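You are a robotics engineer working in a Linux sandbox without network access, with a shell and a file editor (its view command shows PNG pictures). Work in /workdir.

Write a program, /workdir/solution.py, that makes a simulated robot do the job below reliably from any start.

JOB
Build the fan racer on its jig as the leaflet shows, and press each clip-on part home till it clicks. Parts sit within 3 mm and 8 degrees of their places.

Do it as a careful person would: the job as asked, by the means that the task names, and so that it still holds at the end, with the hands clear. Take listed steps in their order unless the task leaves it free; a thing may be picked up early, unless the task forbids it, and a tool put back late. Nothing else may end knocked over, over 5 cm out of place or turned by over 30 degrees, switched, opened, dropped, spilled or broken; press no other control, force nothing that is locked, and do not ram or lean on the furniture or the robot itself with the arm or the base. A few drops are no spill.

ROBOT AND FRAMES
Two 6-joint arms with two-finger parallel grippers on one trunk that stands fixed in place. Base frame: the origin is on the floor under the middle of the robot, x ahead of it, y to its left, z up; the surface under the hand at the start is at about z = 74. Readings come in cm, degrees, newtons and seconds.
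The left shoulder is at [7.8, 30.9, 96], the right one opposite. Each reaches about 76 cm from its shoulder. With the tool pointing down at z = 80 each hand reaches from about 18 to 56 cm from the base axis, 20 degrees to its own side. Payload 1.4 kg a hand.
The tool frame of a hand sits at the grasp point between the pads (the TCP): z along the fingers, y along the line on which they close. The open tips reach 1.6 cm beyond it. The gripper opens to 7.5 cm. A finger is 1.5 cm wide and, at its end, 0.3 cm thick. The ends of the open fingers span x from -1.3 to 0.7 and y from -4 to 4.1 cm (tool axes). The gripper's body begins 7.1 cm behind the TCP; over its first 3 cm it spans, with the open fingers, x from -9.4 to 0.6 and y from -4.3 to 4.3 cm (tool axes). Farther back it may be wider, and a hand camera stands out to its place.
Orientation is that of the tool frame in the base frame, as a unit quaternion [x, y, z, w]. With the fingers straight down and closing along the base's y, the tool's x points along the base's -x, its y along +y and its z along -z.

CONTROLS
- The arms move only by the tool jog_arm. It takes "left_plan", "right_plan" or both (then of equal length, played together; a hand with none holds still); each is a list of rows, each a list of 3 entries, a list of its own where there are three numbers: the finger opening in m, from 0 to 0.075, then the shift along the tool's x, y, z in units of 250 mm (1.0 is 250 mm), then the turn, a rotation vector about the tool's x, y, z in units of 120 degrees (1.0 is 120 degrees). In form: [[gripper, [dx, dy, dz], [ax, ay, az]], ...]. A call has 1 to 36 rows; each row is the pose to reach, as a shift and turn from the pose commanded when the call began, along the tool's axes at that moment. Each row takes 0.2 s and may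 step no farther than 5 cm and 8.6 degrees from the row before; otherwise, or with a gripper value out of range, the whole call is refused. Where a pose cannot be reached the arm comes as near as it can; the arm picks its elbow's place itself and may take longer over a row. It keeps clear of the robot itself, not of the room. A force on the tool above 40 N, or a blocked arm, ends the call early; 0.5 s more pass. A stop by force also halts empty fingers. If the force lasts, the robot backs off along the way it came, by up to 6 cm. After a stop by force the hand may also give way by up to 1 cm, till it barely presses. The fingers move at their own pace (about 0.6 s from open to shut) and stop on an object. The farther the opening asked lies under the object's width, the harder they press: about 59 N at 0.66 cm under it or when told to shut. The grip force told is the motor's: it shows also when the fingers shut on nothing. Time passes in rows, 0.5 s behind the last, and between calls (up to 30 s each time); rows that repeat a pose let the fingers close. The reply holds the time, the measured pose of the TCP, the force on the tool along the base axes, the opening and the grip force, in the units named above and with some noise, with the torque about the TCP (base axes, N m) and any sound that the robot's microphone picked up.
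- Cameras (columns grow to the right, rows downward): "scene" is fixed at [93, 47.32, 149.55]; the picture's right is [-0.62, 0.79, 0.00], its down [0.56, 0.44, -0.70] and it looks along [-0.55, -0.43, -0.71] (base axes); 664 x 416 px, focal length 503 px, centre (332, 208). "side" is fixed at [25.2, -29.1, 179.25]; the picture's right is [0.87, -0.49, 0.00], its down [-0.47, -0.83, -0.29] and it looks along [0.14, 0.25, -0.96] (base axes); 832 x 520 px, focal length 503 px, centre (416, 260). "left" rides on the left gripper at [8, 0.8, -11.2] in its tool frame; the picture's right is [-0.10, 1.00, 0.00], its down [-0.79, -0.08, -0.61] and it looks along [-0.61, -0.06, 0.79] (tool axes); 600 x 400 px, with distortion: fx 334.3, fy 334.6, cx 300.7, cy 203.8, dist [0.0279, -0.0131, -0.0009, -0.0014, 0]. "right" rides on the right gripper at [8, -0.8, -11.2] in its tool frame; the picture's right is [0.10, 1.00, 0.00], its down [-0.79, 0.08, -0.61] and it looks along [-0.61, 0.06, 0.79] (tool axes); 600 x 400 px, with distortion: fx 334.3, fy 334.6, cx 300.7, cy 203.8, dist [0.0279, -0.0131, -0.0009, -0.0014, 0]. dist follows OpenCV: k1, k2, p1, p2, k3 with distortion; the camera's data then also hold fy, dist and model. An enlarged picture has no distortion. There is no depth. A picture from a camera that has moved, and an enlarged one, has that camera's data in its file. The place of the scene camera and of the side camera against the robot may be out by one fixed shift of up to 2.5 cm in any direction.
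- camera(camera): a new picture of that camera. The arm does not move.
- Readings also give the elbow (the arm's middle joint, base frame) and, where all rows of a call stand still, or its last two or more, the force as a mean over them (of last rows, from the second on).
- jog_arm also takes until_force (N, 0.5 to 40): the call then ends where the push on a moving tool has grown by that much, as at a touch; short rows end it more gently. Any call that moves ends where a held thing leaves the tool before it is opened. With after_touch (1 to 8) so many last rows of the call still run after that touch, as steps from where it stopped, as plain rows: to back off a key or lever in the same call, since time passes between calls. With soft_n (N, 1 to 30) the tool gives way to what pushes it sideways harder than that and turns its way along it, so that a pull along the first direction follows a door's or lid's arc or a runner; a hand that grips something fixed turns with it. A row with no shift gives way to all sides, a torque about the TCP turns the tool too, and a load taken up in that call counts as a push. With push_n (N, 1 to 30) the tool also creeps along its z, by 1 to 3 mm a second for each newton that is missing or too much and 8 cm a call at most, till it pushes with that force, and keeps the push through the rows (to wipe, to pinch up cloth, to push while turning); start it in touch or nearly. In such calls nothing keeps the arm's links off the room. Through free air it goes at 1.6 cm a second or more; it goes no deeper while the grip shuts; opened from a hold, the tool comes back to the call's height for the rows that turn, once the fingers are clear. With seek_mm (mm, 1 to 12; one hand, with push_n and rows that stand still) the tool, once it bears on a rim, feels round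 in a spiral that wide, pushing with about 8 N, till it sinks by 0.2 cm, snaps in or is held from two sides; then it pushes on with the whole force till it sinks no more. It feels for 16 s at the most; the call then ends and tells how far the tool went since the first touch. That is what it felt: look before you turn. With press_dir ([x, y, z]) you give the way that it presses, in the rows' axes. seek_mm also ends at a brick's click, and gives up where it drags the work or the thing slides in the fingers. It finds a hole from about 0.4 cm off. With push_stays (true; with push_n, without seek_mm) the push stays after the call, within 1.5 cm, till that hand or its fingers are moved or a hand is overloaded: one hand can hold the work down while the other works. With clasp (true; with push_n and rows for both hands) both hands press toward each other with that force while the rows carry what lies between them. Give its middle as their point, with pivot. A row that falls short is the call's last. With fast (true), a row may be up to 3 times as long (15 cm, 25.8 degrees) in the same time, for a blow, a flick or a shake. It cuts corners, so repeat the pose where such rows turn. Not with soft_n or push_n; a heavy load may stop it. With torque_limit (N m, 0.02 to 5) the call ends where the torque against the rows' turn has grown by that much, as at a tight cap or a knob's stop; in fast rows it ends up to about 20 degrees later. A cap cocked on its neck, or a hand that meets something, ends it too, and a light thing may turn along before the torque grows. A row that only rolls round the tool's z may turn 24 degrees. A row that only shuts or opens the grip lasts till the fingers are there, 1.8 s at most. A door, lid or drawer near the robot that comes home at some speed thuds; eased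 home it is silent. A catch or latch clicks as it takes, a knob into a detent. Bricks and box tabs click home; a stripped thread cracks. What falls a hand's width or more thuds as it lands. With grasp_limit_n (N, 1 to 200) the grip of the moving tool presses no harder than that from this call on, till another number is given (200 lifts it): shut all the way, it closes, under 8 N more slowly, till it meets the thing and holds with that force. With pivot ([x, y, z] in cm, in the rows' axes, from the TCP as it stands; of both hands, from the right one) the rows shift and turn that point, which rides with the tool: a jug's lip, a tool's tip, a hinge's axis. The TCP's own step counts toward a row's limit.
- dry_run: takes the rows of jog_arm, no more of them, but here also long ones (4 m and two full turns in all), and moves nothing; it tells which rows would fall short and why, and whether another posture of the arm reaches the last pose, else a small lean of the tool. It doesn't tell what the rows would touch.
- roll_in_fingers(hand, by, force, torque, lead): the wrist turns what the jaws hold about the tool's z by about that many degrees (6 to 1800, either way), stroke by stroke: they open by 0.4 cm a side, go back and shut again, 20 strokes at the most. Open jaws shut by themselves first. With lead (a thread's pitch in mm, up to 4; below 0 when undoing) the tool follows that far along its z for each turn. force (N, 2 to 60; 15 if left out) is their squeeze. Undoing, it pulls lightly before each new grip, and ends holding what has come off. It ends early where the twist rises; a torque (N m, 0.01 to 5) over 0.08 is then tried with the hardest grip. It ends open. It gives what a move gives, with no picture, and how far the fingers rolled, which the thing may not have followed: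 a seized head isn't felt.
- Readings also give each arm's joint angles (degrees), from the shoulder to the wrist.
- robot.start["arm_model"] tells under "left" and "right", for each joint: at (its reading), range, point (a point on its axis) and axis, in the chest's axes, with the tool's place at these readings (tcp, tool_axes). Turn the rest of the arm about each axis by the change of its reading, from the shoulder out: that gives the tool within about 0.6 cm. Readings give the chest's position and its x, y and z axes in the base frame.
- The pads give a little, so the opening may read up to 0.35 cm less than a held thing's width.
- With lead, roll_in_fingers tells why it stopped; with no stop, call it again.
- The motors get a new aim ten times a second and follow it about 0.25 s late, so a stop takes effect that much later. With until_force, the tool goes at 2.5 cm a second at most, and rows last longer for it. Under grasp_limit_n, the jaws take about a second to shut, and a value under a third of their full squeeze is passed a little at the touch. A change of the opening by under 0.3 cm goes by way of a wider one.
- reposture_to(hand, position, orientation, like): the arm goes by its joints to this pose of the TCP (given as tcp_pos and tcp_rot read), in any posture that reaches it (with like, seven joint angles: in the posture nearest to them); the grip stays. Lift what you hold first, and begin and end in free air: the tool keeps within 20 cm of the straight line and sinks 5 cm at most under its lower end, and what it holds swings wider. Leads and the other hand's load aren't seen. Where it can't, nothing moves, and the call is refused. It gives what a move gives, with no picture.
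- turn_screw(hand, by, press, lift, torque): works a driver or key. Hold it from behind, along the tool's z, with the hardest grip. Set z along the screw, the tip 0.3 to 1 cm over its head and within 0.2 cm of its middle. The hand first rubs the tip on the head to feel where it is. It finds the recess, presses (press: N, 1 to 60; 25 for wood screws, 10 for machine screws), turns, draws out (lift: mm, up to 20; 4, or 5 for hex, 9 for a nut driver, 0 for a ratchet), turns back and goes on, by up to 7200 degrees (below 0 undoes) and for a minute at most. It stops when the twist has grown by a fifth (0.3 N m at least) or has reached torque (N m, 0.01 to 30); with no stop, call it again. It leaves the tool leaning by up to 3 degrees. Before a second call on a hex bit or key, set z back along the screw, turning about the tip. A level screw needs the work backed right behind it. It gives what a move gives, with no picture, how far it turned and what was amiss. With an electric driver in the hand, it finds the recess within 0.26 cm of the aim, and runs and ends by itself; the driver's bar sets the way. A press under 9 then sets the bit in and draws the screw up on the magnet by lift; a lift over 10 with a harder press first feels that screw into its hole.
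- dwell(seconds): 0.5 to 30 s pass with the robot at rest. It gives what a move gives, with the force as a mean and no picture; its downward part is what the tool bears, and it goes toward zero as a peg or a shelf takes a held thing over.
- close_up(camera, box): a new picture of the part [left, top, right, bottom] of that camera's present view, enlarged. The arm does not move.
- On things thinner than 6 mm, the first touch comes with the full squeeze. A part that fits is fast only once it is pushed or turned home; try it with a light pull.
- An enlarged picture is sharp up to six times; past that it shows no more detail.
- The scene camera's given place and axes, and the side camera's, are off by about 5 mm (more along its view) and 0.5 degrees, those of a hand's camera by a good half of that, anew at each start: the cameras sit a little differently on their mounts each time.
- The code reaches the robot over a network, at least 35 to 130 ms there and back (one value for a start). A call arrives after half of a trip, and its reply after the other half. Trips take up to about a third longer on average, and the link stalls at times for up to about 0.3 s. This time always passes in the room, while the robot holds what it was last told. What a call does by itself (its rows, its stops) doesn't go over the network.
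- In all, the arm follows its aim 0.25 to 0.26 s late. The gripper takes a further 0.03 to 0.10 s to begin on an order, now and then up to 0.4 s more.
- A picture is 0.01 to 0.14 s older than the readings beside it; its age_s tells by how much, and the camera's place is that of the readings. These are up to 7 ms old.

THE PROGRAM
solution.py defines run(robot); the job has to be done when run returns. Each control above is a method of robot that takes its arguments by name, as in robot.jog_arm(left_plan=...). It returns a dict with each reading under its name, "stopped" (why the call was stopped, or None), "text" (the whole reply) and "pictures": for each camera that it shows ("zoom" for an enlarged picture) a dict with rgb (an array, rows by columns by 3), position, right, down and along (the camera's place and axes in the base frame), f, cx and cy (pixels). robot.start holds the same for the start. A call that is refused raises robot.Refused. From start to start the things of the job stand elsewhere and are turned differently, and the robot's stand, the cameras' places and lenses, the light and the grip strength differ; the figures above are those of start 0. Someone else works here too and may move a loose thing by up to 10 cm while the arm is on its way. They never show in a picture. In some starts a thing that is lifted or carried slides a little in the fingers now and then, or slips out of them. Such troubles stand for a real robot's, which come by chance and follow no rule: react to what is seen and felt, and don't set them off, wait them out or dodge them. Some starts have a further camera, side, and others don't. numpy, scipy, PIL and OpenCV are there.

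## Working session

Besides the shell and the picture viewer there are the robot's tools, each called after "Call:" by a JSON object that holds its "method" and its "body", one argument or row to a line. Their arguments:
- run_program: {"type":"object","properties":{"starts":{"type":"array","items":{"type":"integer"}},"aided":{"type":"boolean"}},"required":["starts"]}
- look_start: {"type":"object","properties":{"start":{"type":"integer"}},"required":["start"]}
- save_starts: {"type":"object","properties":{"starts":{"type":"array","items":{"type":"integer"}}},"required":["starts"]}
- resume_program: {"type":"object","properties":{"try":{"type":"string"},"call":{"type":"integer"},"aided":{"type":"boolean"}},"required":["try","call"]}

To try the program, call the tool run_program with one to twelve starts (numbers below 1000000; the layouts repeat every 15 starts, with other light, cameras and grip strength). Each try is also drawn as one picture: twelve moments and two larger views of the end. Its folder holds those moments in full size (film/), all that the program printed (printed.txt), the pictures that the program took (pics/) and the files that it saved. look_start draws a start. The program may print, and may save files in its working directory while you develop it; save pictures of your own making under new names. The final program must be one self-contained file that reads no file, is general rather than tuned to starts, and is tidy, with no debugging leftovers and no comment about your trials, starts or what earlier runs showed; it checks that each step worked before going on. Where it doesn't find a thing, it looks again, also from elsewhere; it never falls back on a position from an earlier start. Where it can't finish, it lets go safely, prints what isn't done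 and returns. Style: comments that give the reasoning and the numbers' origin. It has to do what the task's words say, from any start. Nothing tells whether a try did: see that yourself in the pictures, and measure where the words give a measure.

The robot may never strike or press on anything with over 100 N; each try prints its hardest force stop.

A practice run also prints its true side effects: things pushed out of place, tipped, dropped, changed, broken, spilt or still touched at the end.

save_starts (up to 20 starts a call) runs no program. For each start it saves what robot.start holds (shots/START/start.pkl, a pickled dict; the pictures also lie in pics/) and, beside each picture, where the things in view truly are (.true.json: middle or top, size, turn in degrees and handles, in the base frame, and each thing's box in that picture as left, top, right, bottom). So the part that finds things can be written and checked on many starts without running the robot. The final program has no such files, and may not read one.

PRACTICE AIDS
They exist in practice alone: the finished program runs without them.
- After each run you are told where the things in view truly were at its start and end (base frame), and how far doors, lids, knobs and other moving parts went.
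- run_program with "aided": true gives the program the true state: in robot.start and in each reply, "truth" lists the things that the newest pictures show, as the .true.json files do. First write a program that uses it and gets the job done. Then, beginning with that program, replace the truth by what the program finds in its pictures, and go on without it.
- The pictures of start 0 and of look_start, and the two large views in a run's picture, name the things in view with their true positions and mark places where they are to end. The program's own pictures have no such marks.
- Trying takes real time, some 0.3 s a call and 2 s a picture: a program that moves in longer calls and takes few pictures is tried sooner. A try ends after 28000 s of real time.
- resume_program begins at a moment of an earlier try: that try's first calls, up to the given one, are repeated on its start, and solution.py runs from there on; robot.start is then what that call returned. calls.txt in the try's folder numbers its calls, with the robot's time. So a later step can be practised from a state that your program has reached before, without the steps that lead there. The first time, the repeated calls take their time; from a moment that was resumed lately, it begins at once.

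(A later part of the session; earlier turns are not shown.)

```bash
cd /workdir && ls && wc -l src/*.py && cat dev/mk.sh && cat src/a_geo.py src/b_models.py
```

```text
__pycache__
dev
pics
runs
shots
solution.py
src
src_ctx10
src_ctx9
start0
   228 src/a_geo.py
   187 src/b_models.py
    76 src/b_parts.py
   355 src/c_fit.py
   256 src/d_arm.py
   333 src/e_plan.py
   277 src/f_find.py
   387 src/g_bench.py
   311 src/h_job.py
   241 src/i_run.py
  2651 total
#!/bin/sh
cd /workdir; cat src/*.py "$@" > solution.py; python3 -m py_compile solution.py
import time  #D
from contextlib import contextmanager, suppress
from functools import cache, cached_property
from itertools import product
from types import SimpleNamespace

import cv2
import numpy as np
from scipy.spatial import ConvexHull
from scipy.spatial.transform import Rotation

# ---------------------------------------------------------------------------------------------
# Geometry. Lengths are in cm, poses are 4 x 4 matrices.
# ---------------------------------------------------------------------------------------------
EX, EY, EZ = np.eye(3)
rad, deg = np.radians, np.degrees
norm = np.linalg.norm


def unit(v):
    v = np.asarray(v, float)
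    return v / np.maximum(norm(v, axis=-1, keepdims=True), 1e-12)


def rotv(v):
    """The rotation matrix of a rotation vector (radians)."""
    return cv2.Rodrigues(np.asarray(v, float))[0]


def logr(R):
    """The rotation vector of a rotation matrix."""
    return Rotation.from_matrix(R[:3, :3]).as_rotvec()


def pose(R=None, p=(0, 0, 0)):
    T = np.eye(4)
    if R is not None:
        T[:3, :3] = R
    T[:3, 3] = p
    return T


def shift(x, y, z):
    return pose(None, (x, y, z))


def turn(axis, degrees):
    return pose(rotv(unit(axis) * rad(degrees)))


def inv(T):
    return pose(T[:3, :3].T, -T[:3, :3].T @ T[:3, 3])


def apply(T, points):
    return np.asarray(points, float) @ T[:3, :3].T + T[:3, 3]


def moved(T, v):
    """T shifted by v along the outer axes."""
    return pose(T[:3, :3], T[:3, 3] + v)


def nudged(T, twist):
    """T turned about its own origin by twist[:3] and shifted by twist[3:], in the outer axes."""
    return pose(rotv(twist[:3]) @ T[:3, :3], T[:3, 3] + twist[3:])


def gap(A, B):
    """The twist that nudges B to A."""
    return np.r_[logr(A[:3, :3] @ B[:3, :3].T), A[:3, 3] - B[:3, 3]]


def apart(A, B):
    """How far two poses differ, in cm and degrees."""
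    g = gap(A, B)
    return norm(g[3:]), deg(norm(g[:3]))


def skew(v):
    return np.array([[0, -v[2], v[1]], [v[2], 0, -v[0]], [-v[1], v[0], 0]])


def aligning(a, b):
    """The least rotation that takes the direction a to the direction b."""
    c = np.cross(a, b)
    if norm(c) < 1e-9 and np.dot(a, b) < 0:
        return rotv(unit(np.cross(a, [0.31, 0.55, 0.77])) * np.pi)
    return rotv(unit(c) * np.arctan2(norm(c), np.dot(a, b)))


def directions(count):
    """Evenly spread directions: a spiral that goes on by the golden angle."""
    z, angle = np.linspace(-1, 1, 2 * count + 1)[1::2], 2.39996 * np.arange(count)
    return np.c_[np.sqrt(1 - z * z) * np.cos(angle), np.sqrt(1 - z * z) * np.sin(angle), z]


ALL_ROUND = directions(64)


class Piece:
    """A convex solid of one paint: the hull of some points, grown by a rounding radius. A smooth one
    stands for a curved surface and shows no creases."""

    def __init__(self, points, paint, rounding=0.0, trust=1.0, smooth=False):
        points = np.asarray(points, float)
        hull = ConvexHull(points)
        same = np.abs(hull.equations[:, None] - hull.equations[None]).max(2) < 1e-5
        firsts, face = np.unique(same.argmax(1), return_inverse=True)
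        self.normals = hull.equations[firsts, :3]
        self.levels = rounding - hull.equations[firsts, 3]
        edges = [(*np.delete(hull.simplices[i], k), face[i], face[j])
                 for i, others in enumerate(hull.neighbors) for k, j in enumerate(others)
                 if i < j and face[i] != face[j]]
        edges = np.array(edges)
        self.ends = points[edges[:, :2]]
        self.sides = edges[:, 2:]
        self.corners = points[hull.vertices]
        self.middle = (self.corners.min(0) + self.corners.max(0)) / 2
        self.radius = norm(self.corners - self.middle, axis=1).max() + 1.8 * rounding
        self.paint, self.rounding, self.trust, self.smooth = paint, rounding, trust, smooth


def box(xs, ys, zs, paint, rounding=0.0, trust=1.0):
    spans = [(min(s) + rounding, max(s) - rounding) for s in (xs, ys, zs)]
    return Piece(list(product(*spans)), paint, rounding, trust)


def slab(half_x, half_y, corner, zs, paint, rounding=0.0, at=(0, 0), facets=3):
    """An upright block whose plan has round corners."""
    arc = rad(np.linspace(0, 90, facets + 1))
    plan = [(sx * (half_x - corner + (corner - rounding) * np.cos(a)) + at[0],
             sy * (half_y - corner + (corner - rounding) * np.sin(a)) + at[1])
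            for a in arc for sx in (-1, 1) for sy in (-1, 1)]
    return Piece([(x, y, z) for x, y in plan for z in (zs[0] + rounding, zs[1] - rounding)], paint, rounding)


def lathe(profile, axis, at, paint, facets=20, trust=1.0, smooth=False):
    """A convex solid of revolution from (height, radius) pairs along the axis with that number."""
    arc = np.arange(facets) * 2 * np.pi / facets
    fair = 2 / (1 + np.cos(np.pi / facets))     # so that the facets lie as far in as the corners lie out
    points = [(h, r * fair * np.cos(a), r * fair * np.sin(a)) for h, r in profile for a in arc]
    return Piece(np.roll(points, axis, axis=1) + at, paint, trust=trust, smooth=smooth)


def prism(outline, axis, span, paint, rounding=0.0, trust=1.0):
    """An outline in the two other axes (in their natural order), drawn out along the axis with that number."""
    return Piece([np.insert(np.array(p, float), axis, h) for p in outline for h in span], paint, rounding, trust)


class Shape(list):
    """The pieces that make up one thing."""

    def __init__(self, pieces):
        super().__init__(pieces)
        self.middles, self.radii = np.array([p.middle for p in self]), np.array([p.radius for p in self])
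        corners = np.vstack([p.corners + p.rounding * np.sign(p.corners - p.middle) for p in self])
        self.hull = corners[ConvexHull(corners).vertices]
        self.middle = (corners.min(0) + corners.max(0)) / 2
        self.radius = norm(corners - self.middle, axis=1).max()

    @cached_property
    def skin(self):
        """Its surface in some 200 patches: their middles, their paints, and the area that each shows to each of ALL_ROUND."""
        line = np.linspace(-self.radius, self.radius, 36)
        grid = np.array(list(product(line, line, [0])))
        hits = []
        for k, direction in enumerate(ALL_ROUND):
            rays = unit(grid @ (aligning(EZ, direction) @ rotv(k * EZ)).T - 100 * direction)
            reach, who, paint, normal = cast(self.middle + 100 * direction, rays, [(self, np.eye(4))])
            hits.append(np.c_[self.middle + 100 * direction + rays * reach[:, None], normal, paint, np.full(len(rays), k)][who == 0])
        hits = np.vstack(hits)
        for size in 0.3 * 1.15 ** np.arange(16):
            keys = np.c_[np.floor(hits[:, :3] / size), np.abs(hits[:, 3:6]).argmax(1), hits[:, 6]] @ 100.0 ** np.arange(5)
            _, first, patch, counts = np.unique(keys, return_index=True, return_inverse=True, return_counts=True)
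            if len(first) < 220:
                break
        middles = np.array([np.bincount(patch, c) for c in hits.T[:3]]).T / counts[:, None]
        areas = np.zeros((len(ALL_ROUND), len(first)), np.float32)
        np.add.at(areas, (hits[:, 7].astype(int), patch), (line[1] - line[0]) ** 2)
        return middles.astype(np.float32), hits[first, 6].astype(int), areas


def toward(rays, middles, radii):
    """Which rays from the origin pass through which spheres."""
    clear = (middles ** 2).sum(-1) - radii ** 2
    return (rays @ middles.T > np.sqrt(np.maximum(clear, 0))) | (clear < 0)


def cast(origin, rays, solids):
    """What each ray meets first among solids, a list of (shape, pose): its range, the solid's
    number (-1 for none), the piece's paint and the normal there."""
    n = len(rays)
    reach, who = np.full(n, 1e4), np.full(n, -1)
    paint, normal = np.full(n, -1), np.zeros((n, 3))
    for number, (shape, T) in enumerate(solids):
        some = np.flatnonzero(toward(rays, apply(T, shape.middle) - origin, shape.radius))
        if not len(some):
            continue
        o, d = (origin - T[:3, 3]) @ T[:3, :3], rays[some] @ T[:3, :3]
        near = toward(d, shape.middles - o, shape.radii)
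        for k in np.flatnonzero(near.any(0)):
            piece, which = shape[k], some[near[:, k]]
            slope = piece.normals @ d[near[:, k]].T
            t = (piece.levels - piece.normals @ o)[:, None] / np.where(np.abs(slope) < 1e-9, 1e-9, slope)
            entry = np.where(slope < 0, t, -1e9)
            first = entry.max(0)
            hit = (first < np.where(slope < 0, 1e9, t).min(0)) & (first > 0) & (first < reach[which])
            which = which[hit]
            reach[which], who[which], paint[which] = first[hit], number, piece.paint
            normal[which] = piece.normals[entry[:, hit].argmax(0)] @ T[:3, :3].T
    return reach, who, paint, normal


def skyline(pieces, T, xs, ys):
    """The height of the top of some pieces at the pose T over a grid; -inf beside them."""
    top = np.full((len(xs), len(ys)), -np.inf, np.float32)
    for piece in pieces:
        corners, normals = apply(T, piece.corners), piece.normals @ T[:3, :3].T
        (first, last), columns = (np.searchsorted(line, (c.min() - piece.rounding, c.max() + piece.rounding))
                                  for line, c in zip((xs, ys), corners.T))
        upward, columns = normals[:, 2] > -1e-6, slice(*columns)
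        for rows in (slice(row, min(row + 100, last)) for row in range(first, last, 100)):
            room = piece.levels + normals @ T[:3, 3] - xs[rows, None, None] * normals[:, 0] - ys[columns, None] * normals[:, 1]
            heights = room / np.where(upward, np.maximum(normals[:, 2], 1e-6), normals[:, 2])
            high, low = heights[..., upward].min(-1), heights[..., ~upward].max(-1)
            top[rows, columns] = np.maximum(top[rows, columns], np.where(low <= high, high, -np.inf))
    return top

# ---------------------------------------------------------------------------------------------
# Models
# ---------------------------------------------------------------------------------------------
# Each paint's usual tone in the pictures (log red/green, log blue/green, log brightness), and how much
# each of the three varies with light and shade.
PAINTS = dict(
    MAT=((-0.23, -0.19, 4.32), (0.05, 0.04, 0.35)), WOOD=((0.17, -0.29, 4.86), (0.07, 0.09, 0.4)),
    BOARD=((0.25, -0.38, 4.1), (0.07, 0.07, 0.6)), WHITE=((0.05, -0.08, 5.05), (0.05, 0.05, 0.4)),
    LABEL=((0.08, -0.16, 5.1), (0.05, 0.05, 0.4)), COPPER=((0.54, -0.46, 4.3), (0.1, 0.1, 0.4)),
    BRASS=((0.2, -0.45, 4.5), (0.07, 0.12, 0.4)), BLACK=((0.0, -0.04, 3.7), (0.07, 0.06, 0.55)),
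    BLUE=((-0.41, 0.38, 4.45), (0.12, 0.07, 0.45)), ORANGE=((0.65, -0.73, 4.3), (0.1, 0.18, 0.45)),
    RED=((0.99, -0.15, 4.15), (0.17, 0.08, 0.5)), YELLOW=((0.2, -1.12, 4.7), (0.05, 0.22, 0.35)),
    PINK=((0.48, 0.07, 4.9), (0.1, 0.05, 0.35)), STEEL=((-0.02, -0.04, 4.65), (0.07, 0.06, 0.45)),
    CHROME=((-0.2, -0.2, 4.05), (0.18, 0.1, 0.5)), PRINT=((-0.22, 0.18, 4.55), (0.24, 0.19, 0.5)),
    HOLE=((0.9, -0.2, 3.2), (0.3, 0.2, 0.4)), HIDDEN=((0.03, -0.07, 3.8), (0.07, 0.07, 0.55)),
    ROOM=((0.05, -0.08, 4.6), (0.25, 0.25, 0.9)))
(MAT, WOOD, BOARD, WHITE, LABEL, COPPER, BRASS, BLACK, BLUE, ORANGE, RED, YELLOW, PINK, STEEL, CHROME, PRINT,
 HOLE, HIDDEN, ROOM) = range(len(PAINTS))
TONES, PLAY = np.array(list(PAINTS.values())).swapaxes(0, 1)

# All sizes below were measured by fitting these shapes to close views of the kit. A part's frame is the
# one it has on the car: x toward the rear, z up, the origin in the middle of its underside.
BOTH = (-1, 1)
TABLE_Z, MAT_Z, PLATE_Z = 74.0, 75.2, 76.6
MAT_HALF = np.array([15.95, 36.9])
AXLES = (-9.0, 2.0)
WHEEL, MOTOR_RADIUS, GUARD_MIDDLE = 1.86, 1.38, 4.39


def peg(x, y, paint=WHITE, z=0.0, tall=0.8):
    return lathe([(z, 0.245), (z + tall - 0.18, 0.245), (z + tall, 0.12)], 2, (x, y, 0), paint, 12)


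def wall(inner, out, thick, tall, axis, span, paint, lip=0.17, slope=0.23):
    """An upright wall whose inner top edge is chamfered; out is 1 or -1, tall its two heights."""
    foot, top = tall
    section = ((0, foot), (thick, foot), (thick, top), (thick - lip, top), (0, top - slope))
    return prism([(inner + out * u, z) for u, z in section], axis, span, paint)


def mat_model():
    """The mat on the table, with its label and the kit's wooden holders. The origin is the middle of its top."""
    xs, ys = np.outer(MAT_HALF, BOTH)
    pieces = [box(xs, ys, (-0.03, 0), MAT), box(xs, ys, (-1.2, -0.03), BOARD, trust=0),
              box((-15.54, -13.55), (-7.45, 7.45), (-0.02, 0.005), LABEL),
              box((-19, 62), (-62, 62), (-3, -1.2), WOOD, trust=0),
              lathe([(0, 0.42), (1.0, 0.42)], 2, (0.5, -30.47, 0), BOARD, 10, trust=0),
              *(box((x - 0.22, x + 0.22), (-31.85, -28.75), (0, 0.4), BOARD, trust=0) for x in (8.8, 11.2)),
              *(lathe([(0, 0.25), (0.8, 0.25)], 2, (-9.95, y, 0), BOARD, 8, trust=0) for y in (-27.45, -28.5))]
    return pieces + [box((4.74, 12.3), (y - 0.21, y + 0.21), (0, 0.37), BOARD, trust=0.5) for y in (21.21, 23.73, 29.74, 32.28)]


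def chassis_model():
    """The chassis on its jig. The origin is the middle of the plate's top."""
    pieces = [slab(13.42, 2.41, 0.53, (-0.58, 0), WHITE, 0.04), box((-14, 14), (-2.4, 2.4), (-1.4, -0.58), BOARD, trust=0.3)]
    pieces += [peg(x, 0) for x in (4.6, 6.6, 11.5, 12.55)]
    for s in BOTH:
        pieces.append(box((s * 13.45, s * 14.02), (-1.61, 1.61), (-0.58, -0.17), BOARD, 0.03, 0.5))
        pieces += [box((x - 0.9, x + 0.9), (s * 2.44, s * 3.0), (-1.4, -0.17), BOARD, 0.03, 0.5) for x in (-3.7, 7.8)]
        pieces += [peg(-12.4, s * 0.9), peg(-4.5, s * 1.93), peg(-0.7, s * 0.7, BRASS), peg(10, s * 2.0)]
        pieces.append(box((-2.03, 4.39), (s * 0.51, s * 0.89), (-0.1, 0.005), COPPER))
        for a in AXLES:
            pieces += [peg(a + s * 0.9, 0), box((a - 0.18, a + 0.18), (s * 1.7, s * 2.31), (0, 0.44), WHITE)]
            pieces += [wall(a + t * 0.18, t, 0.48, (0, 1.2), 1, (s * 1.7, s * 2.31), WHITE, 0.23, 0.36) for t in BOTH]
        end = -4.525 + s * 2.475     # the battery's bay
        pieces.append(wall(end, s, 0.31, (0, 0.7), 1, (-1.35, 1.35), WHITE))
        pieces += [wall(t * 1.35, t, 0.31, (0, 0.7), 0, (end + s * 0.31, end - s * 0.6), WHITE) for t in BOTH]
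    return pieces


def wheels_model():
    """Its origin is the middle of the axle."""
    tyres = [lathe([(s * 2.61, WHEEL), (s * 3.47, WHEEL)], 1, (0, 0, 0), BLACK, 24) for s in BOTH]
    return tyres + [lathe([(-2.61, 0.15), (2.61, 0.15)], 1, (0, 0, 0), STEEL, 10)]


def battery_model():
    top, inside = (1.56, 1.684), (-1.29, 1.29)
    return [box((-2.43, 2.11), (-1.32, 1.32), (0, 1.68), PRINT, 0.1),
            box((-2.4, -1.11), inside, top, WHITE, 0.05), box((1.67, 2.08), inside, top, WHITE, 0.05),
            box((2, 2.114), (-1.22, 1.22), (0.1, 1.58), BLACK, trust=0),
            box((-2.434, -2.3), (-1.22, 1.22), (0.1, 1.58), CHROME, trust=0),
            *(lathe([(2.11, r), (2.44, r)], 0, (0, y, 0.84), STEEL, 8, 0.2) for y, r in ((-0.65, 0.27), (0.65, 0.37)))]


def bridge(half_x, half_y, tall, inner, under, paint):
    """A bar on two legs."""
    xs = (-half_x, half_x)
    legs = [box(xs, (s * inner, s * half_y), (0, under + 0.1), paint, 0.05) for s in BOTH]
    return [box(xs, (-half_y, half_y), (under, tall), paint, 0.05)] + legs


def keeper_model():
    legs = [box((s * 0.25, s * 1.395), (-1.4, 1.4), (0, 0.95), BLUE, 0.06) for s in BOTH]
    return [box((-1.395, 1.395), (-1.4, 1.4), (0.85, 1.49), BLUE, 0.06)] + legs


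def jumper_model():
    """Only the two holes in its underside tell that from its top."""
    holes = [lathe([(-0.005, 0.28), (0.02, 0.28)], 2, (0, s * 0.7, 0), HOLE, 10) for s in BOTH]
    return [slab(0.7, 1.3, 0.35, (0, 1.97), RED, 0.1)] + holes


def bumper_model():
    return [slab(1.2, 2.89, 0.82, (0, 1.25), ORANGE, 0.06)] + [peg(0, s * 1.9, ORANGE, 1.25, 0.75) for s in BOTH]


def lamp_model():
    dome = [(0.95, 0.71), (1.26, 0.7), (1.6, 0.59), (1.78, 0.33)]
    return [lathe([(0, 0.75), (0.95, 0.75)], 2, (0, 0, 0), CHROME), lathe(dome, 2, (0, 0, 0), YELLOW, smooth=True)]


def pylon_model():
    """The tray's front wall is the lower one, to let the motor's tabs pass."""
    pieces = [slab(1.8, 1.29, 0.25, (0, 1.15), ORANGE, 0.06, facets=2),
              box((-1.17, 1.17), (-0.84, 0.84), (1.05, 2.7), ORANGE, 0.08), box((-2.26, 2.26), (-1.74, 1.74), (2.63, 3.0), ORANGE)]
    for s, height in zip(BOTH, (3.3, 3.72)):
        pieces += [wall(s * 1.43, s, 0.31, (3.0, 4.0), 0, (-2.26, 2.26), ORANGE),
                   wall(s * 1.95, s, 0.31, (3.0, height), 1, (-1.43, 1.43), ORANGE, slope=0.2),
                   box((-1.22, 1.22), (s * 1.74, s * 2.1), (2.9, 3.25), ORANGE, trust=0.3)]
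        pieces += [wall(t * 0.93, t, 0.29, (3.25, 4.0), 1, (s * 1.74, s * 2.1), ORANGE, 0.1) for t in BOTH]
    return pieces


def motor_model():
    """Its origin is the middle of the can; the shaft points along x."""
    r, at = MOTOR_RADIUS, (0, 0, 0)
    return [lathe([(-1.885, r - 0.06), (-1.825, r), (1.825, r), (1.885, r - 0.06)], 0, at, STEEL, 24),
            lathe([(-2.16, 0.49), (2.14, 0.49)], 0, at, STEEL, 12), lathe([(2.14, 0.115), (3.3, 0.115)], 0, at, STEEL, 10),
            *(box((-2.48, -1.885), (-0.17, 0.17), (s * 0.76, s * 0.8), BRASS) for s in BOTH)]


def propeller_model():
    """Its z runs along the hub, from the mouth of the hole to the nose. A station of a blade is its
    radius, its two edges and their heights."""
    stations = ((0.4, 0.5, -0.4, 0.88, 0.2), (1.0, 1.04, -0.77, 0.9, 0.12), (1.6, 1.3, -0.96, 0.89, 0.12),
                (2.2, 1.35, -1.0, 0.87, 0.14), (2.8, 1.16, -0.8, 0.79, 0.2), (3.39, 0.7, -0.23, 0.65, 0.38))
    rims = np.array([[(r, y, z + skin) for y, z in ((a, za), (b, zb)) for skin in (-0.03, 0.03)] for r, a, b, za, zb in stations])
    blades = [Piece(apply(turn(EZ, angle), rims[k:k + 2].reshape(-1, 3)), PINK, smooth=True)
              for angle in (63.3, 183.3, 303.3) for k in range(len(rims) - 1)]
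    return [lathe([(0, 0.6), (0.9, 0.56), (1.0, 0.45)], 2, (0, 0, 0), PINK, 14)] + blades


def guard_model():
    """The spokes lie toward its rear."""
    def ring(radii, xs, count, trust):
        fair, step = 2 / (1 + np.cos(np.pi / count)), 2 * np.pi / count
        return [prism([(fair * r * np.sin(a), GUARD_MIDDLE - fair * r * np.cos(a)) for r in radii for a in (k * step, (k + 1) * step)],
                      0, xs, BLACK, trust=trust) for k in range(count)]

    rear = (0.1, 0.39)
    spoke = np.array([(0, r, w) for r in (0.95, 3.72) for w in (-0.09, 0.09)])
    spokes = [prism(apply(turn(EX, 60 * k), spoke)[:, 1:] + (0, GUARD_MIDDLE), 0, rear, BLACK, trust=0.7) for k in range(6)]
    rings = ring((3.71, 3.97), (-0.59, 0.59), 24, 1) + ring((2.17, 2.37), rear, 14, 0.5) + ring((0.72, 0.96), rear, 8, 0.5)
    return [box((-0.59, 0.59), (-2.41, 2.41), (0, 1.1), BLACK, 0.04)] + rings + spokes


def fin_model():
    blade = [(-0.9, 1.1), (0.9, 1.1), (2.38, 3.4), (2.38, 7.25), (0.35, 7.25), (-0.9, 4.37)]
    return [slab(1.06, 0.8, 0.32, (0, 1.15), ORANGE, 0.06, facets=2), prism(blade, 1, (-0.1, 0.1), ORANGE)]


SHAPES = {kind: Shape(pieces) for kind, pieces in dict(
    wheels=wheels_model(), keeper=keeper_model(), battery=battery_model(), bumper=bumper_model(), lamp=lamp_model(),
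    jumper=jumper_model(), strap=bridge(0.8, 2.41, 2.15, 1.46, 1.8, BLACK), pylon=pylon_model(), motor=motor_model(),
    clamp=bridge(0.9, 2.1, 2.97, 1.76, 2.67, BLUE), propeller=propeller_model(), guard=guard_model(), fin=fin_model()).items()}
# To the fingers, the motor's two tabs are one broad stub.
FELT_SHAPES = dict(SHAPES, motor=Shape(motor_model() + [lathe([(-2.48, 1.1), (-1.885, 1.1)], 0, (0, 0, 0), BRASS)]))
MAT_SHAPE, CHASSIS_SHAPE = Shape(mat_model()), Shape(chassis_model())
# The leaflet is an A3 sheet that leans back by 1 in 2. Its origin is the middle of its foot.
LEAFLET_SHAPE = Shape([prism([(0, 0), (13.4, 26.8), (14, 0)], 1, (-21, 21), ROOM, trust=0)])
MAT_LINES = np.array([[(x, -36, 0), (x, 36, 0)] for x in range(-15, 16, 5)] + [[(-15, y, 0), (15, y, 0)] for y in range(-35, 36, 5)], float)
CHASSIS_ON_MAT = shift(4.52, 0.02, PLATE_Z - MAT_Z) @ turn(EZ, -90)

# A finger's sections from its tip back: z, the x of its slanting edge, and how far its inner and its
# outer face lie outside the opening. Its straight edge is at x = 0.6.
TIP = 1.6
FINGER = np.array([(TIP, -0.58, 0.01, 0.31), (-1.08, -3.0, 0.09, 0.78), (-5, -6.7, 0.45, 2.38), (-7.2, -9.4, 0.6, 2.9)])
BACK = unit([-0.35, 0, -1])     # along the middle of the fingers' wedge: drawn back this way, both edges gain room


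def fingers_model(opening, paint, grown=0.0):
    r = 0.06
    sections = [[(x, opening / 2 + y, min(z, TIP - r)) for x in (back + r, 0.6 - r) for y in (inner + r, outer - r)]
                for z, back, inner, outer in FINGER]
    return Shape(Piece(np.vstack(sections[k:k + 2]) * (1, s, 1), paint, r + grown, trust=k < 2, smooth=True) for s in BOTH for k in range(3))
```

```bash
cd /workdir && cat src/b_parts.py src/d_arm.py
```

```text
def across(axis, low, high=None, slack=0.035, dislike=0):
    """A pair of faces to pinch: a frame whose z is the axis across them, their heights in it, how far
    a spot may lie from these to count as a part of them, and what speaks against them."""
    return pose(aligning(unit(axis), EZ)), low, -low if high is None else high, slack, dislike


def turns(axis, count):
    return np.array([turn(axis, 360 * k / count) for k in range(count)])


class Kind:
    """What is to be known about one kind of part.

    pinches: its pairs of faces; alike: the turns that leave it looking the same; lead: how far over its
    seat it first meets the car; axis: the one that it is round about; spins: the turns that its seat leaves
    free; drop: how far over its seat it may be let go; snug: the force along its x that slides it off the
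    rim of its bay and against the other wall; host: the part that it sits on; tabs: how much of its
    width a finger may slip past."""

    def __init__(self, paint, pinches, alike=turns(EZ, 2), lead=0.8, clips=True, axis=None, spins=None, drop=0.0, snug=0,
                 host=None, tabs=0.0):
        self.paint, self.pinches, self.alike, self.lead, self.clips, self.axis = paint, pinches, alike, lead, clips, axis
        self.spins, self.drop, self.snug, self.host, self.tabs = alike if spins is None else spins, drop, snug, host, tabs

    def righted(self, T):
        """A round part's pose, rolled till its z is uppermost."""
        if self.axis is None or self.axis[2]:
            return T
        up = T[2, :3] - self.axis * (T[2, :3] @ self.axis)
        return T @ turn(self.axis, deg(np.arctan2(np.cross(EZ, up) @ self.axis, up[2])))

    def rolled_as(self, T, other):
        """A round part's pose, rolled as it is in another one; the pictures don't tell."""
        return T if self.axis is None else pose(aligning(other[:3, :3] @ self.axis, T[:3, :3] @ self.axis) @ other[:3, :3], T[:3, 3])

    def off(self, A, B):
        """How far the pose A is from the nearest look-alike of B, in cm and degrees."""
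        between = (inv(A) @ B @ self.alike)[:, :3, :3]
        cosine = (np.trace(between, axis1=1, axis2=2) - 1) / 2 if self.axis is None else between @ self.axis @ self.axis
        return norm(A[:3, 3] - B[:3, 3]), deg(np.arccos(np.clip(cosine.max(), -1, 1)))

    def same(self, A, B):
        cm, degrees = self.off(A, B)
        return cm < 0.6 and degrees < 25


AS_IT_IS = turns(EZ, 1)
ROLLED = np.array([yaw @ turn(EY, roll) for yaw in turns(EZ, 2) for roll in (0, -20, 20, -40, 40)])
KINDS = dict(
    wheels=Kind(BLACK, [across(EX, -WHEEL)], ROLLED, 0.75, clips=False, axis=EY),
    keeper=Kind(BLUE, [across(EX, -1.395), across(EY, -1.4), across(EZ, 0, 1.49)]),
    battery=Kind(PRINT, [across(EX, -2.43, 2.44, dislike=1), across(EY, -1.32), across(EZ, 0, 1.68)], AS_IT_IS, 0.7,
                 clips=False, drop=0.2, snug=-8),
    jumper=Kind(RED, [across(EX, -0.7), across(EY, -1.3), across(EZ, 0, 1.97)]),
    strap=Kind(BLACK, [across(EX, -0.8), across(EY, -2.41)]),
    bumper=Kind(ORANGE, [across(EX, -1.2), across(EY, -2.89), across(EZ, 0, 1.25)]),
    lamp=Kind(YELLOW, [across(EX, -0.75, slack=0.05)], turns(EZ, 20), 0.75, axis=EZ, host="bumper"),
    pylon=Kind(ORANGE, [across(EX, -2.26), across(EY, -2.1), across(EX, -1.8), across(EY, -1.29)], AS_IT_IS),
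    motor=Kind(STEEL, [across(EY, -MOTOR_RADIUS), across(EX, -2.48, 1.885, dislike=3)], AS_IT_IS, 1.0,
               clips=False, axis=EX, drop=0.3, snug=3, host="pylon", tabs=0.6),
    clamp=Kind(BLUE, [across(EX, -0.9), across(EY, -2.1)], drop=0.35, host="pylon"),
    propeller=Kind(PINK, [], turns(EZ, 3), 1.0, spins=turns(EZ, 36), host="pylon"),
    fin=Kind(ORANGE, [across(EX, -1.06), across(EY, -0.1), across(EY, -0.8), across(EX, -0.9, 2.38)], AS_IT_IS),
    guard=Kind(BLACK, [across(EX, -0.59)], AS_IT_IS))

# The leaflet's steps in their order: each part with its seat on the chassis. The far lamp goes on before
# the near one, over which the fingers pass, and the fin before the guard, which would be in their way.
STEPS = [("wheels", shift(AXLES[0], 0, 0.6)), ("wheels", shift(AXLES[1], 0, 0.6)),
         ("keeper", shift(AXLES[0], 0, 0)), ("keeper", shift(AXLES[1], 0, 0)),
         ("battery", shift(-4.52, 0, 0)), ("jumper", shift(-0.7, 0, 0)), ("strap", shift(-4.5, 0, 0)),
         ("bumper", shift(-12.4, 0, 0)), ("lamp", shift(-12.4, 1.9, 1.25)), ("lamp", shift(-12.4, -1.9, 1.25)),
         ("pylon", shift(5.6, 0, 0)), ("motor", shift(5.6, 0, 3.0 + MOTOR_RADIUS)), ("clamp", shift(5.6, 0, 3.23)),
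         ("propeller", shift(7.95, 0, 3.0 + MOTOR_RADIUS) @ turn(EY, 90)),
         ("fin", shift(11.85, 0, 0)), ("guard", shift(10, 0, 0))]

# ---------------------------------------------------------------------------------------------
# The arms. Their joints here are: azimuth, shoulder, elbow, wrist pitch, wrist side and roll (degrees).
# ---------------------------------------------------------------------------------------------
# The links' sizes follow from the robot's arm model. The limits keep some degrees from the joints' ends,
# and the elbow away from the stretched arm.
SIDES = dict(left=1, right=-1)
UPPER_ARM, FOREARM, CRANK, WRIST_LINK = 26.4, 25.224, 13.762, 7.4
WRIST_TO_TCP = np.array([4.4, 0, 16.63])
LOWEST, HIGHEST = np.array([-95, -40, 30, -85, -80, -114]), np.array([95, 110, 165, 85, 80, 114])
# Friction: a joint comes to rest this far behind its aim when it has turned down, or up (measured in free air).
LAG = np.array([[-0.22, -1.08, -0.55, -0.45, -0.41, -0.35], [0.25, 0.78, 0.68, 0.45, 0.41, 0.35]])
STIFFNESS = np.array([80, 80, 80, 10, 10, 10])      # N m per radian that a joint is held off its aim
WIDEST = 7.5


def shoulder_of(side):
    return np.array([6.0, 30.0 * SIDES[side], 96.0])


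def forward(side, joints):
    """The tool's pose at some joint angles, and how it turns and shifts per degree of each."""
    azimuth, shoulder, elbow, pitch, lean, roll = np.moveaxis(rad(joints), -1, 0)[..., None]
    out, across = np.cos(azimuth) * EX + np.sin(azimuth) * EY, np.cos(azimuth) * EY - np.sin(azimuth) * EX
    toward = lambda angle: np.sin(angle) * out + np.cos(angle) * EZ
    link = toward(shoulder + elbow + pitch)
    steps = [0 * out + shoulder_of(side), 2 * out, UPPER_ARM * toward(shoulder),
             FOREARM * toward(shoulder + elbow - rad(CRANK)), WRIST_LINK * link, 0 * out]
    hinges = np.cumsum(np.stack(steps, -2), -2)
    z, level = np.cos(lean) * link + np.sin(lean) * across, np.cross(across, link)
    x = np.cos(roll) * level + np.sin(roll) * np.cross(z, level)
    T = np.zeros(x.shape[:-1] + (4, 4)) + np.eye(4)
    T[..., :3, :3] = np.stack([x, np.cross(z, x), z], -1)
    T[..., :3, 3] = hinges[..., 5, :] + T[..., :3, :3] @ WRIST_TO_TCP
    axes = np.stack([0 * out + EZ, across, across, across, -level, z], -2)
    rates = np.concatenate([axes, np.cross(axes, T[..., None, :3, 3] - hinges)], -1)
    return T, rad(np.swapaxes(rates, -1, -2))


def inverse(side, T):
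    """The joint angles for some tool poses; out of reach, the elbow comes out stretched."""
    x, z = T[..., :3, 0], T[..., :3, 2]
    wrist = T[..., :3, 3] - T[..., :3, :3] @ WRIST_TO_TCP - shoulder_of(side)
    out = unit(wrist * (1, 1, 0))
    across = np.cross(EZ, out)
    dot = lambda a, b: (a * b).sum(-1)
    link = unit(z - dot(z, across)[..., None] * across)
    far, high = dot(wrist - WRIST_LINK * link, out) - 2, (wrist - WRIST_LINK * link)[..., 2]
    bend = np.arccos(np.clip((far ** 2 + high ** 2 - UPPER_ARM ** 2 - FOREARM ** 2) / (2 * UPPER_ARM * FOREARM), -1, 1))
    shoulder = np.arctan2(far, high) - np.arctan2(FOREARM * np.sin(bend), UPPER_ARM + FOREARM * np.cos(bend))
    elbow, level = bend + rad(CRANK), np.cross(across, link)
    pitch = np.arctan2(dot(link, out), link[..., 2]) % (2 * np.pi) - shoulder - elbow
    return deg(np.stack([np.arctan2(out[..., 1], out[..., 0]), shoulder, elbow, pitch, np.arcsin(np.clip(dot(z, across), -1, 1)),
                         np.arctan2(dot(x, np.cross(z, level)), dot(x, level))], -1))


def leeway(joints):
    """How many degrees the joint that is nearest to its limit has left."""
    return np.minimum(joints - LOWEST, HIGHEST - joints).min(-1)


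class Flex:
    """How an arm's true pose differs from its readings, learnt by a Kalman filter from its camera.

    Each joint is off by a constant, by its sag, by a gain, by the play in its gears and by a remainder
    that is forgotten as the arm moves on. The robot's place and the tool's mount are a little off too."""

    def __init__(self, side):
        self.side = side
        self.values = np.zeros(42)
        self.values[18:24] = (-0.15, 0, 0, 0, -0.1, -0.1)
        self.rest = np.array([0.1, 0.12, 0.15, 0.2, 0.2, 0.25])
        self.spread = np.diag(np.r_[[2] * 6, 0.01, [0.8] * 4, 0.01, [0.2] * 6, [0.06] * 6, self.rest,
                                    0.003, 0.003, 0.01, 1.5, 1.5, 0.7, [0.005] * 3, [0.3] * 3] ** 2)

    def features(self, joints, slack):
        levers = deg(forward(self.side, joints)[1][..., 5, :]) / (1, 50, 30, 15, 15, 15)
        terms = (1, levers, rad(joints - (0, 30, 90, 45, 0, 0)), slack, 1)
        return np.stack(np.broadcast_arrays(*terms), -2)

    def bend(self, joints, slack=0):
        return (self.features(joints, slack) * self.values[:30].reshape(5, 6)).sum(-2)

    @property
    def play(self):
        return self.values[18:24]

    def mounts(self):
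        return nudged(np.eye(4), self.values[30:36]), nudged(np.eye(4), self.values[36:])

    def tool(self, angles):
        """The tool's true pose at some true joint angles."""
        stand, mount = self.mounts()
        return stand @ forward(self.side, angles)[0] @ mount

    def angles(self, T):
        stand, mount = self.mounts()
        return inverse(self.side, inv(stand) @ T @ inv(mount))

    def slopes(self, joints, slack, point):
        """How a frame that rides on the tool at this point turns and shifts with each of the values."""
        T, rates = forward(self.side, joints + self.bend(joints, slack))
        carried = lambda arm: np.block([[np.eye(3), np.zeros((3, 3))], [-skew(arm), np.eye(3)]])
        arm = T[:3, :3] @ point
        by_joints = np.hstack([rates * row for row in self.features(joints, slack)])
        return carried(arm) @ np.c_[by_joints, carried(T[:3, 3]), np.kron(np.eye(2), T[:3, :3])]

    def forget(self, travel):
        """The remainder is new after some 25 degrees of travel."""
        kept = np.ones(42)
        kept[24:30] = np.exp(-travel / 25)
        self.values *= kept
        self.spread *= np.outer(kept, kept)
        self.spread[24:30, 24:30] += np.diag(self.rest ** 2 * (1 - kept[24:30] ** 2))

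    def unsettle(self, degrees):
        self.spread[24:30, 24:30] += np.diag((self.rest / self.rest[0] * degrees) ** 2)

    def learn(self, slopes, node):
        """Takes in what a fit has made of a node whose prior came from these slopes."""
        expected = slopes @ self.spread @ slopes.T
        gain = self.spread @ slopes.T @ np.linalg.inv(expected)
        self.values += gain @ gap(node.T, node.prior)
        self.spread -= gain @ (expected - node.spread) @ gain.T


class Arm:
    """One arm, steered by its true joint angles: the readings plus what Flex adds to them."""

    def __init__(self, robot, side):
        self.robot, self.side, self.flex = robot, side, Flex(side)
        self.opening, self.slack, self.aim = WIDEST, np.zeros(6), None
        self.joints = inverse(side, self.pose_in(robot.start))
        self.note(robot.start)
        self.eye_read = inv(self.pose_in(robot.start)) @ camera_pose(robot.start["pictures"][side])
        self.eye = self.eye_read.copy()

    def pose_in(self, reply):
        return pose(Rotation.from_quat(reply[f"{self.side}_tcp_rot"]).as_matrix(), reply[f"{self.side}_tcp_pos"])

    def note_pose(self, T):
        joints = inverse(self.side, T)
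        self.slack = np.clip(self.slack + (joints - self.joints) / 0.15, -1, 1)     # the play is about 0.15 degrees each way
        self.flex.forget(norm(joints - self.joints))
        self.joints = joints

    def note(self, reply):
        self.note_pose(self.pose_in(reply))
        self.width, self.force = reply[f"{self.side}_width"], np.array(reply[f"{self.side}_wrist_force"])
        self.reply = reply
        return reply

    @property
    def angles(self):
        return self.joints + self.flex.bend(self.joints, self.slack)

    @property
    def tool(self):
        return self.flex.tool(self.angles)

    def readings_for(self, angles):
        return angles - self.flex.bend(angles - self.flex.bend(angles))

    @property
    def astray(self):
        """Whether it has come to rest farther from its aim than friction accounts for."""
        return self.aim is None or np.abs(inverse(self.side, self.aim) - self.joints).max() > 4

    def regain_aim(self):
        """Rows count from the last aim, which a stop leaves unknown; a move to a given pose sets it anew."""
        self.aim = forward(self.side, self.joints)[0]
        with suppress(self.robot.refused):
            self.note(self.robot.reposture_to(hand=self.side, position=self.aim[:3, 3].tolist(),
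                                              orientation=Rotation.from_matrix(self.aim[:3, :3]).as_quat().tolist()))

    def send(self, aims, **options):
        """Plays some aims (poses as the arm reads them), cut into rows that are short enough."""
        rows, last = [], self.aim
        for aim in aims:
            step = gap(aim, last)
            count = int(max(norm(step[3:]) / 4.8, deg(norm(step[:3])) / 8.3)) + 1
            rows += [nudged(last, step * k / count) for k in range(1, count)] + [aim]
            last = aim
        for first in range(0, len(rows), 36):
            chunk = rows[first:first + 36]
            plan = [[self.opening / 100, (D[:3, 3] / 25).tolist(), (deg(logr(D)) / 120).tolist()] for D in inv(self.aim) @ chunk]
            self.aim = chunk[-1]
            self.note(self.robot.jog_arm(**{f"{self.side}_plan": plan}, **options))
            if self.reply["stopped"]:
                self.aim = None
                break
        return self.reply

    def aims_for(self, way):
        """The aims that take the joints along a way of true angles. A joint that is to move is aimed ahead
        by its friction and play; one that is to stay is aimed at the middle of its dead band."""
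        aims, angles, slack = [], self.angles, self.slack
        for goal in way:
            heading = np.sign(goal - angles) * (np.abs(goal - angles) > 0.012)
            angles, slack = np.where(heading, goal, angles), np.where(heading, heading, slack)
            joints = angles - self.flex.bend(self.readings_for(angles), slack)
            aims.append(joints + LAG.mean(0) + heading * (LAG[1] - LAG[0]) / 2)
        return list(forward(self.side, np.array(aims))[0])

    def follow(self, way, rest=0, **options):
        """The first row only takes up the dead bands; else the joints would start one after the other, and the tool swerve."""
        if self.aim is None:
            self.regain_aim()
        aims = self.aims_for([self.angles + np.clip(way[0] - self.angles, -0.015, 0.015), *way])
        return self.send(aims + aims[-1:] * rest, **options)

    def line_to(self, goal, step):
        """The true angles along the straight line to a pose, in steps that shrink toward its end."""
        start = self.tool
        twist = gap(goal, start)
        length, left = max(norm(twist[3:]), deg(norm(twist[:3])) / 3, 1e-6), [0.0]
        while left[0] + 1.5 * min(step, 0.25 + 0.7 * left[0]) < length:
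            left.insert(0, left[0] + min(step, 0.25 + 0.7 * left[0]))
        return list(self.flex.angles(np.array([nudged(start, twist * (1 - d / length)) for d in left])))

    def move(self, goal, step=2.5, **options):
        return self.follow(self.line_to(goal, step), **options)

    def settle(self, goal, back, within, point=(0, 0, TIP), tries=6):
        """Comes to a pose from the direction back, till a point on the tool is within so many cm of its
        place across that direction. The joints stick and slip, so each arrival differs by about a
        millimetre; coming anew leaves them all leaning the way on. The aim leads by little, as a miss that
        stays may be something in the way; and a part that has snapped in meanwhile isn't lifted again."""
        lead, snaps = np.zeros(3), self.robot.snaps
        for attempt in range(tries + 1):
            miss = apply(goal, point) - apply(self.tool, point)
            along = miss @ back
            off = norm(miss - along * back)
            if attempt == tries or self.robot.snaps > snaps or (off < within * (1 + 0.12 * attempt) and abs(along) < 0.15):
                return off
            lead += miss * (0.4 if attempt else 0)
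            aside = lead - (lead @ back) * back
            lead = aside * min(0.15 / max(norm(aside), 1e-6), 1) + np.clip(lead @ back, -0.1, 0.4) * back
            self.follow(self.flex.angles(np.array([moved(goal, lead + back * d) for d in (0.5, 0.5, 0.25, 0)])))

    def push(self, force, point, rows=2):
        """Bears on what the hand touches with a force that acts at a point. Each joint is aimed beyond where it
        is by its share of the load; an aim straight beyond the tool would make the soft wrist shove sideways."""
        if self.aim is None:
            self.regain_aim()
        load = np.r_[np.cross(point - self.tool[:3, 3], force), force] / 100
        lean, friction = deg(load @ deg(forward(self.side, self.angles)[1]) / STIFFNESS), (LAG[1] - LAG[0]) / 2
        aim = forward(self.side, self.joints + LAG.mean(0) + lean + np.clip(lean, -friction, friction))[0]
        return self.send([nudged(self.aim, gap(aim, self.aim) * k / rows) for k in range(1, rows + 1)])

    def grip(self, opening, **options):
        """Sets the fingers and waits for them."""
        self.opening = float(np.clip(opening, 0, WIDEST))
        if self.aim is None:
            self.regain_aim()
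        return self.send([self.aim], **options)
```

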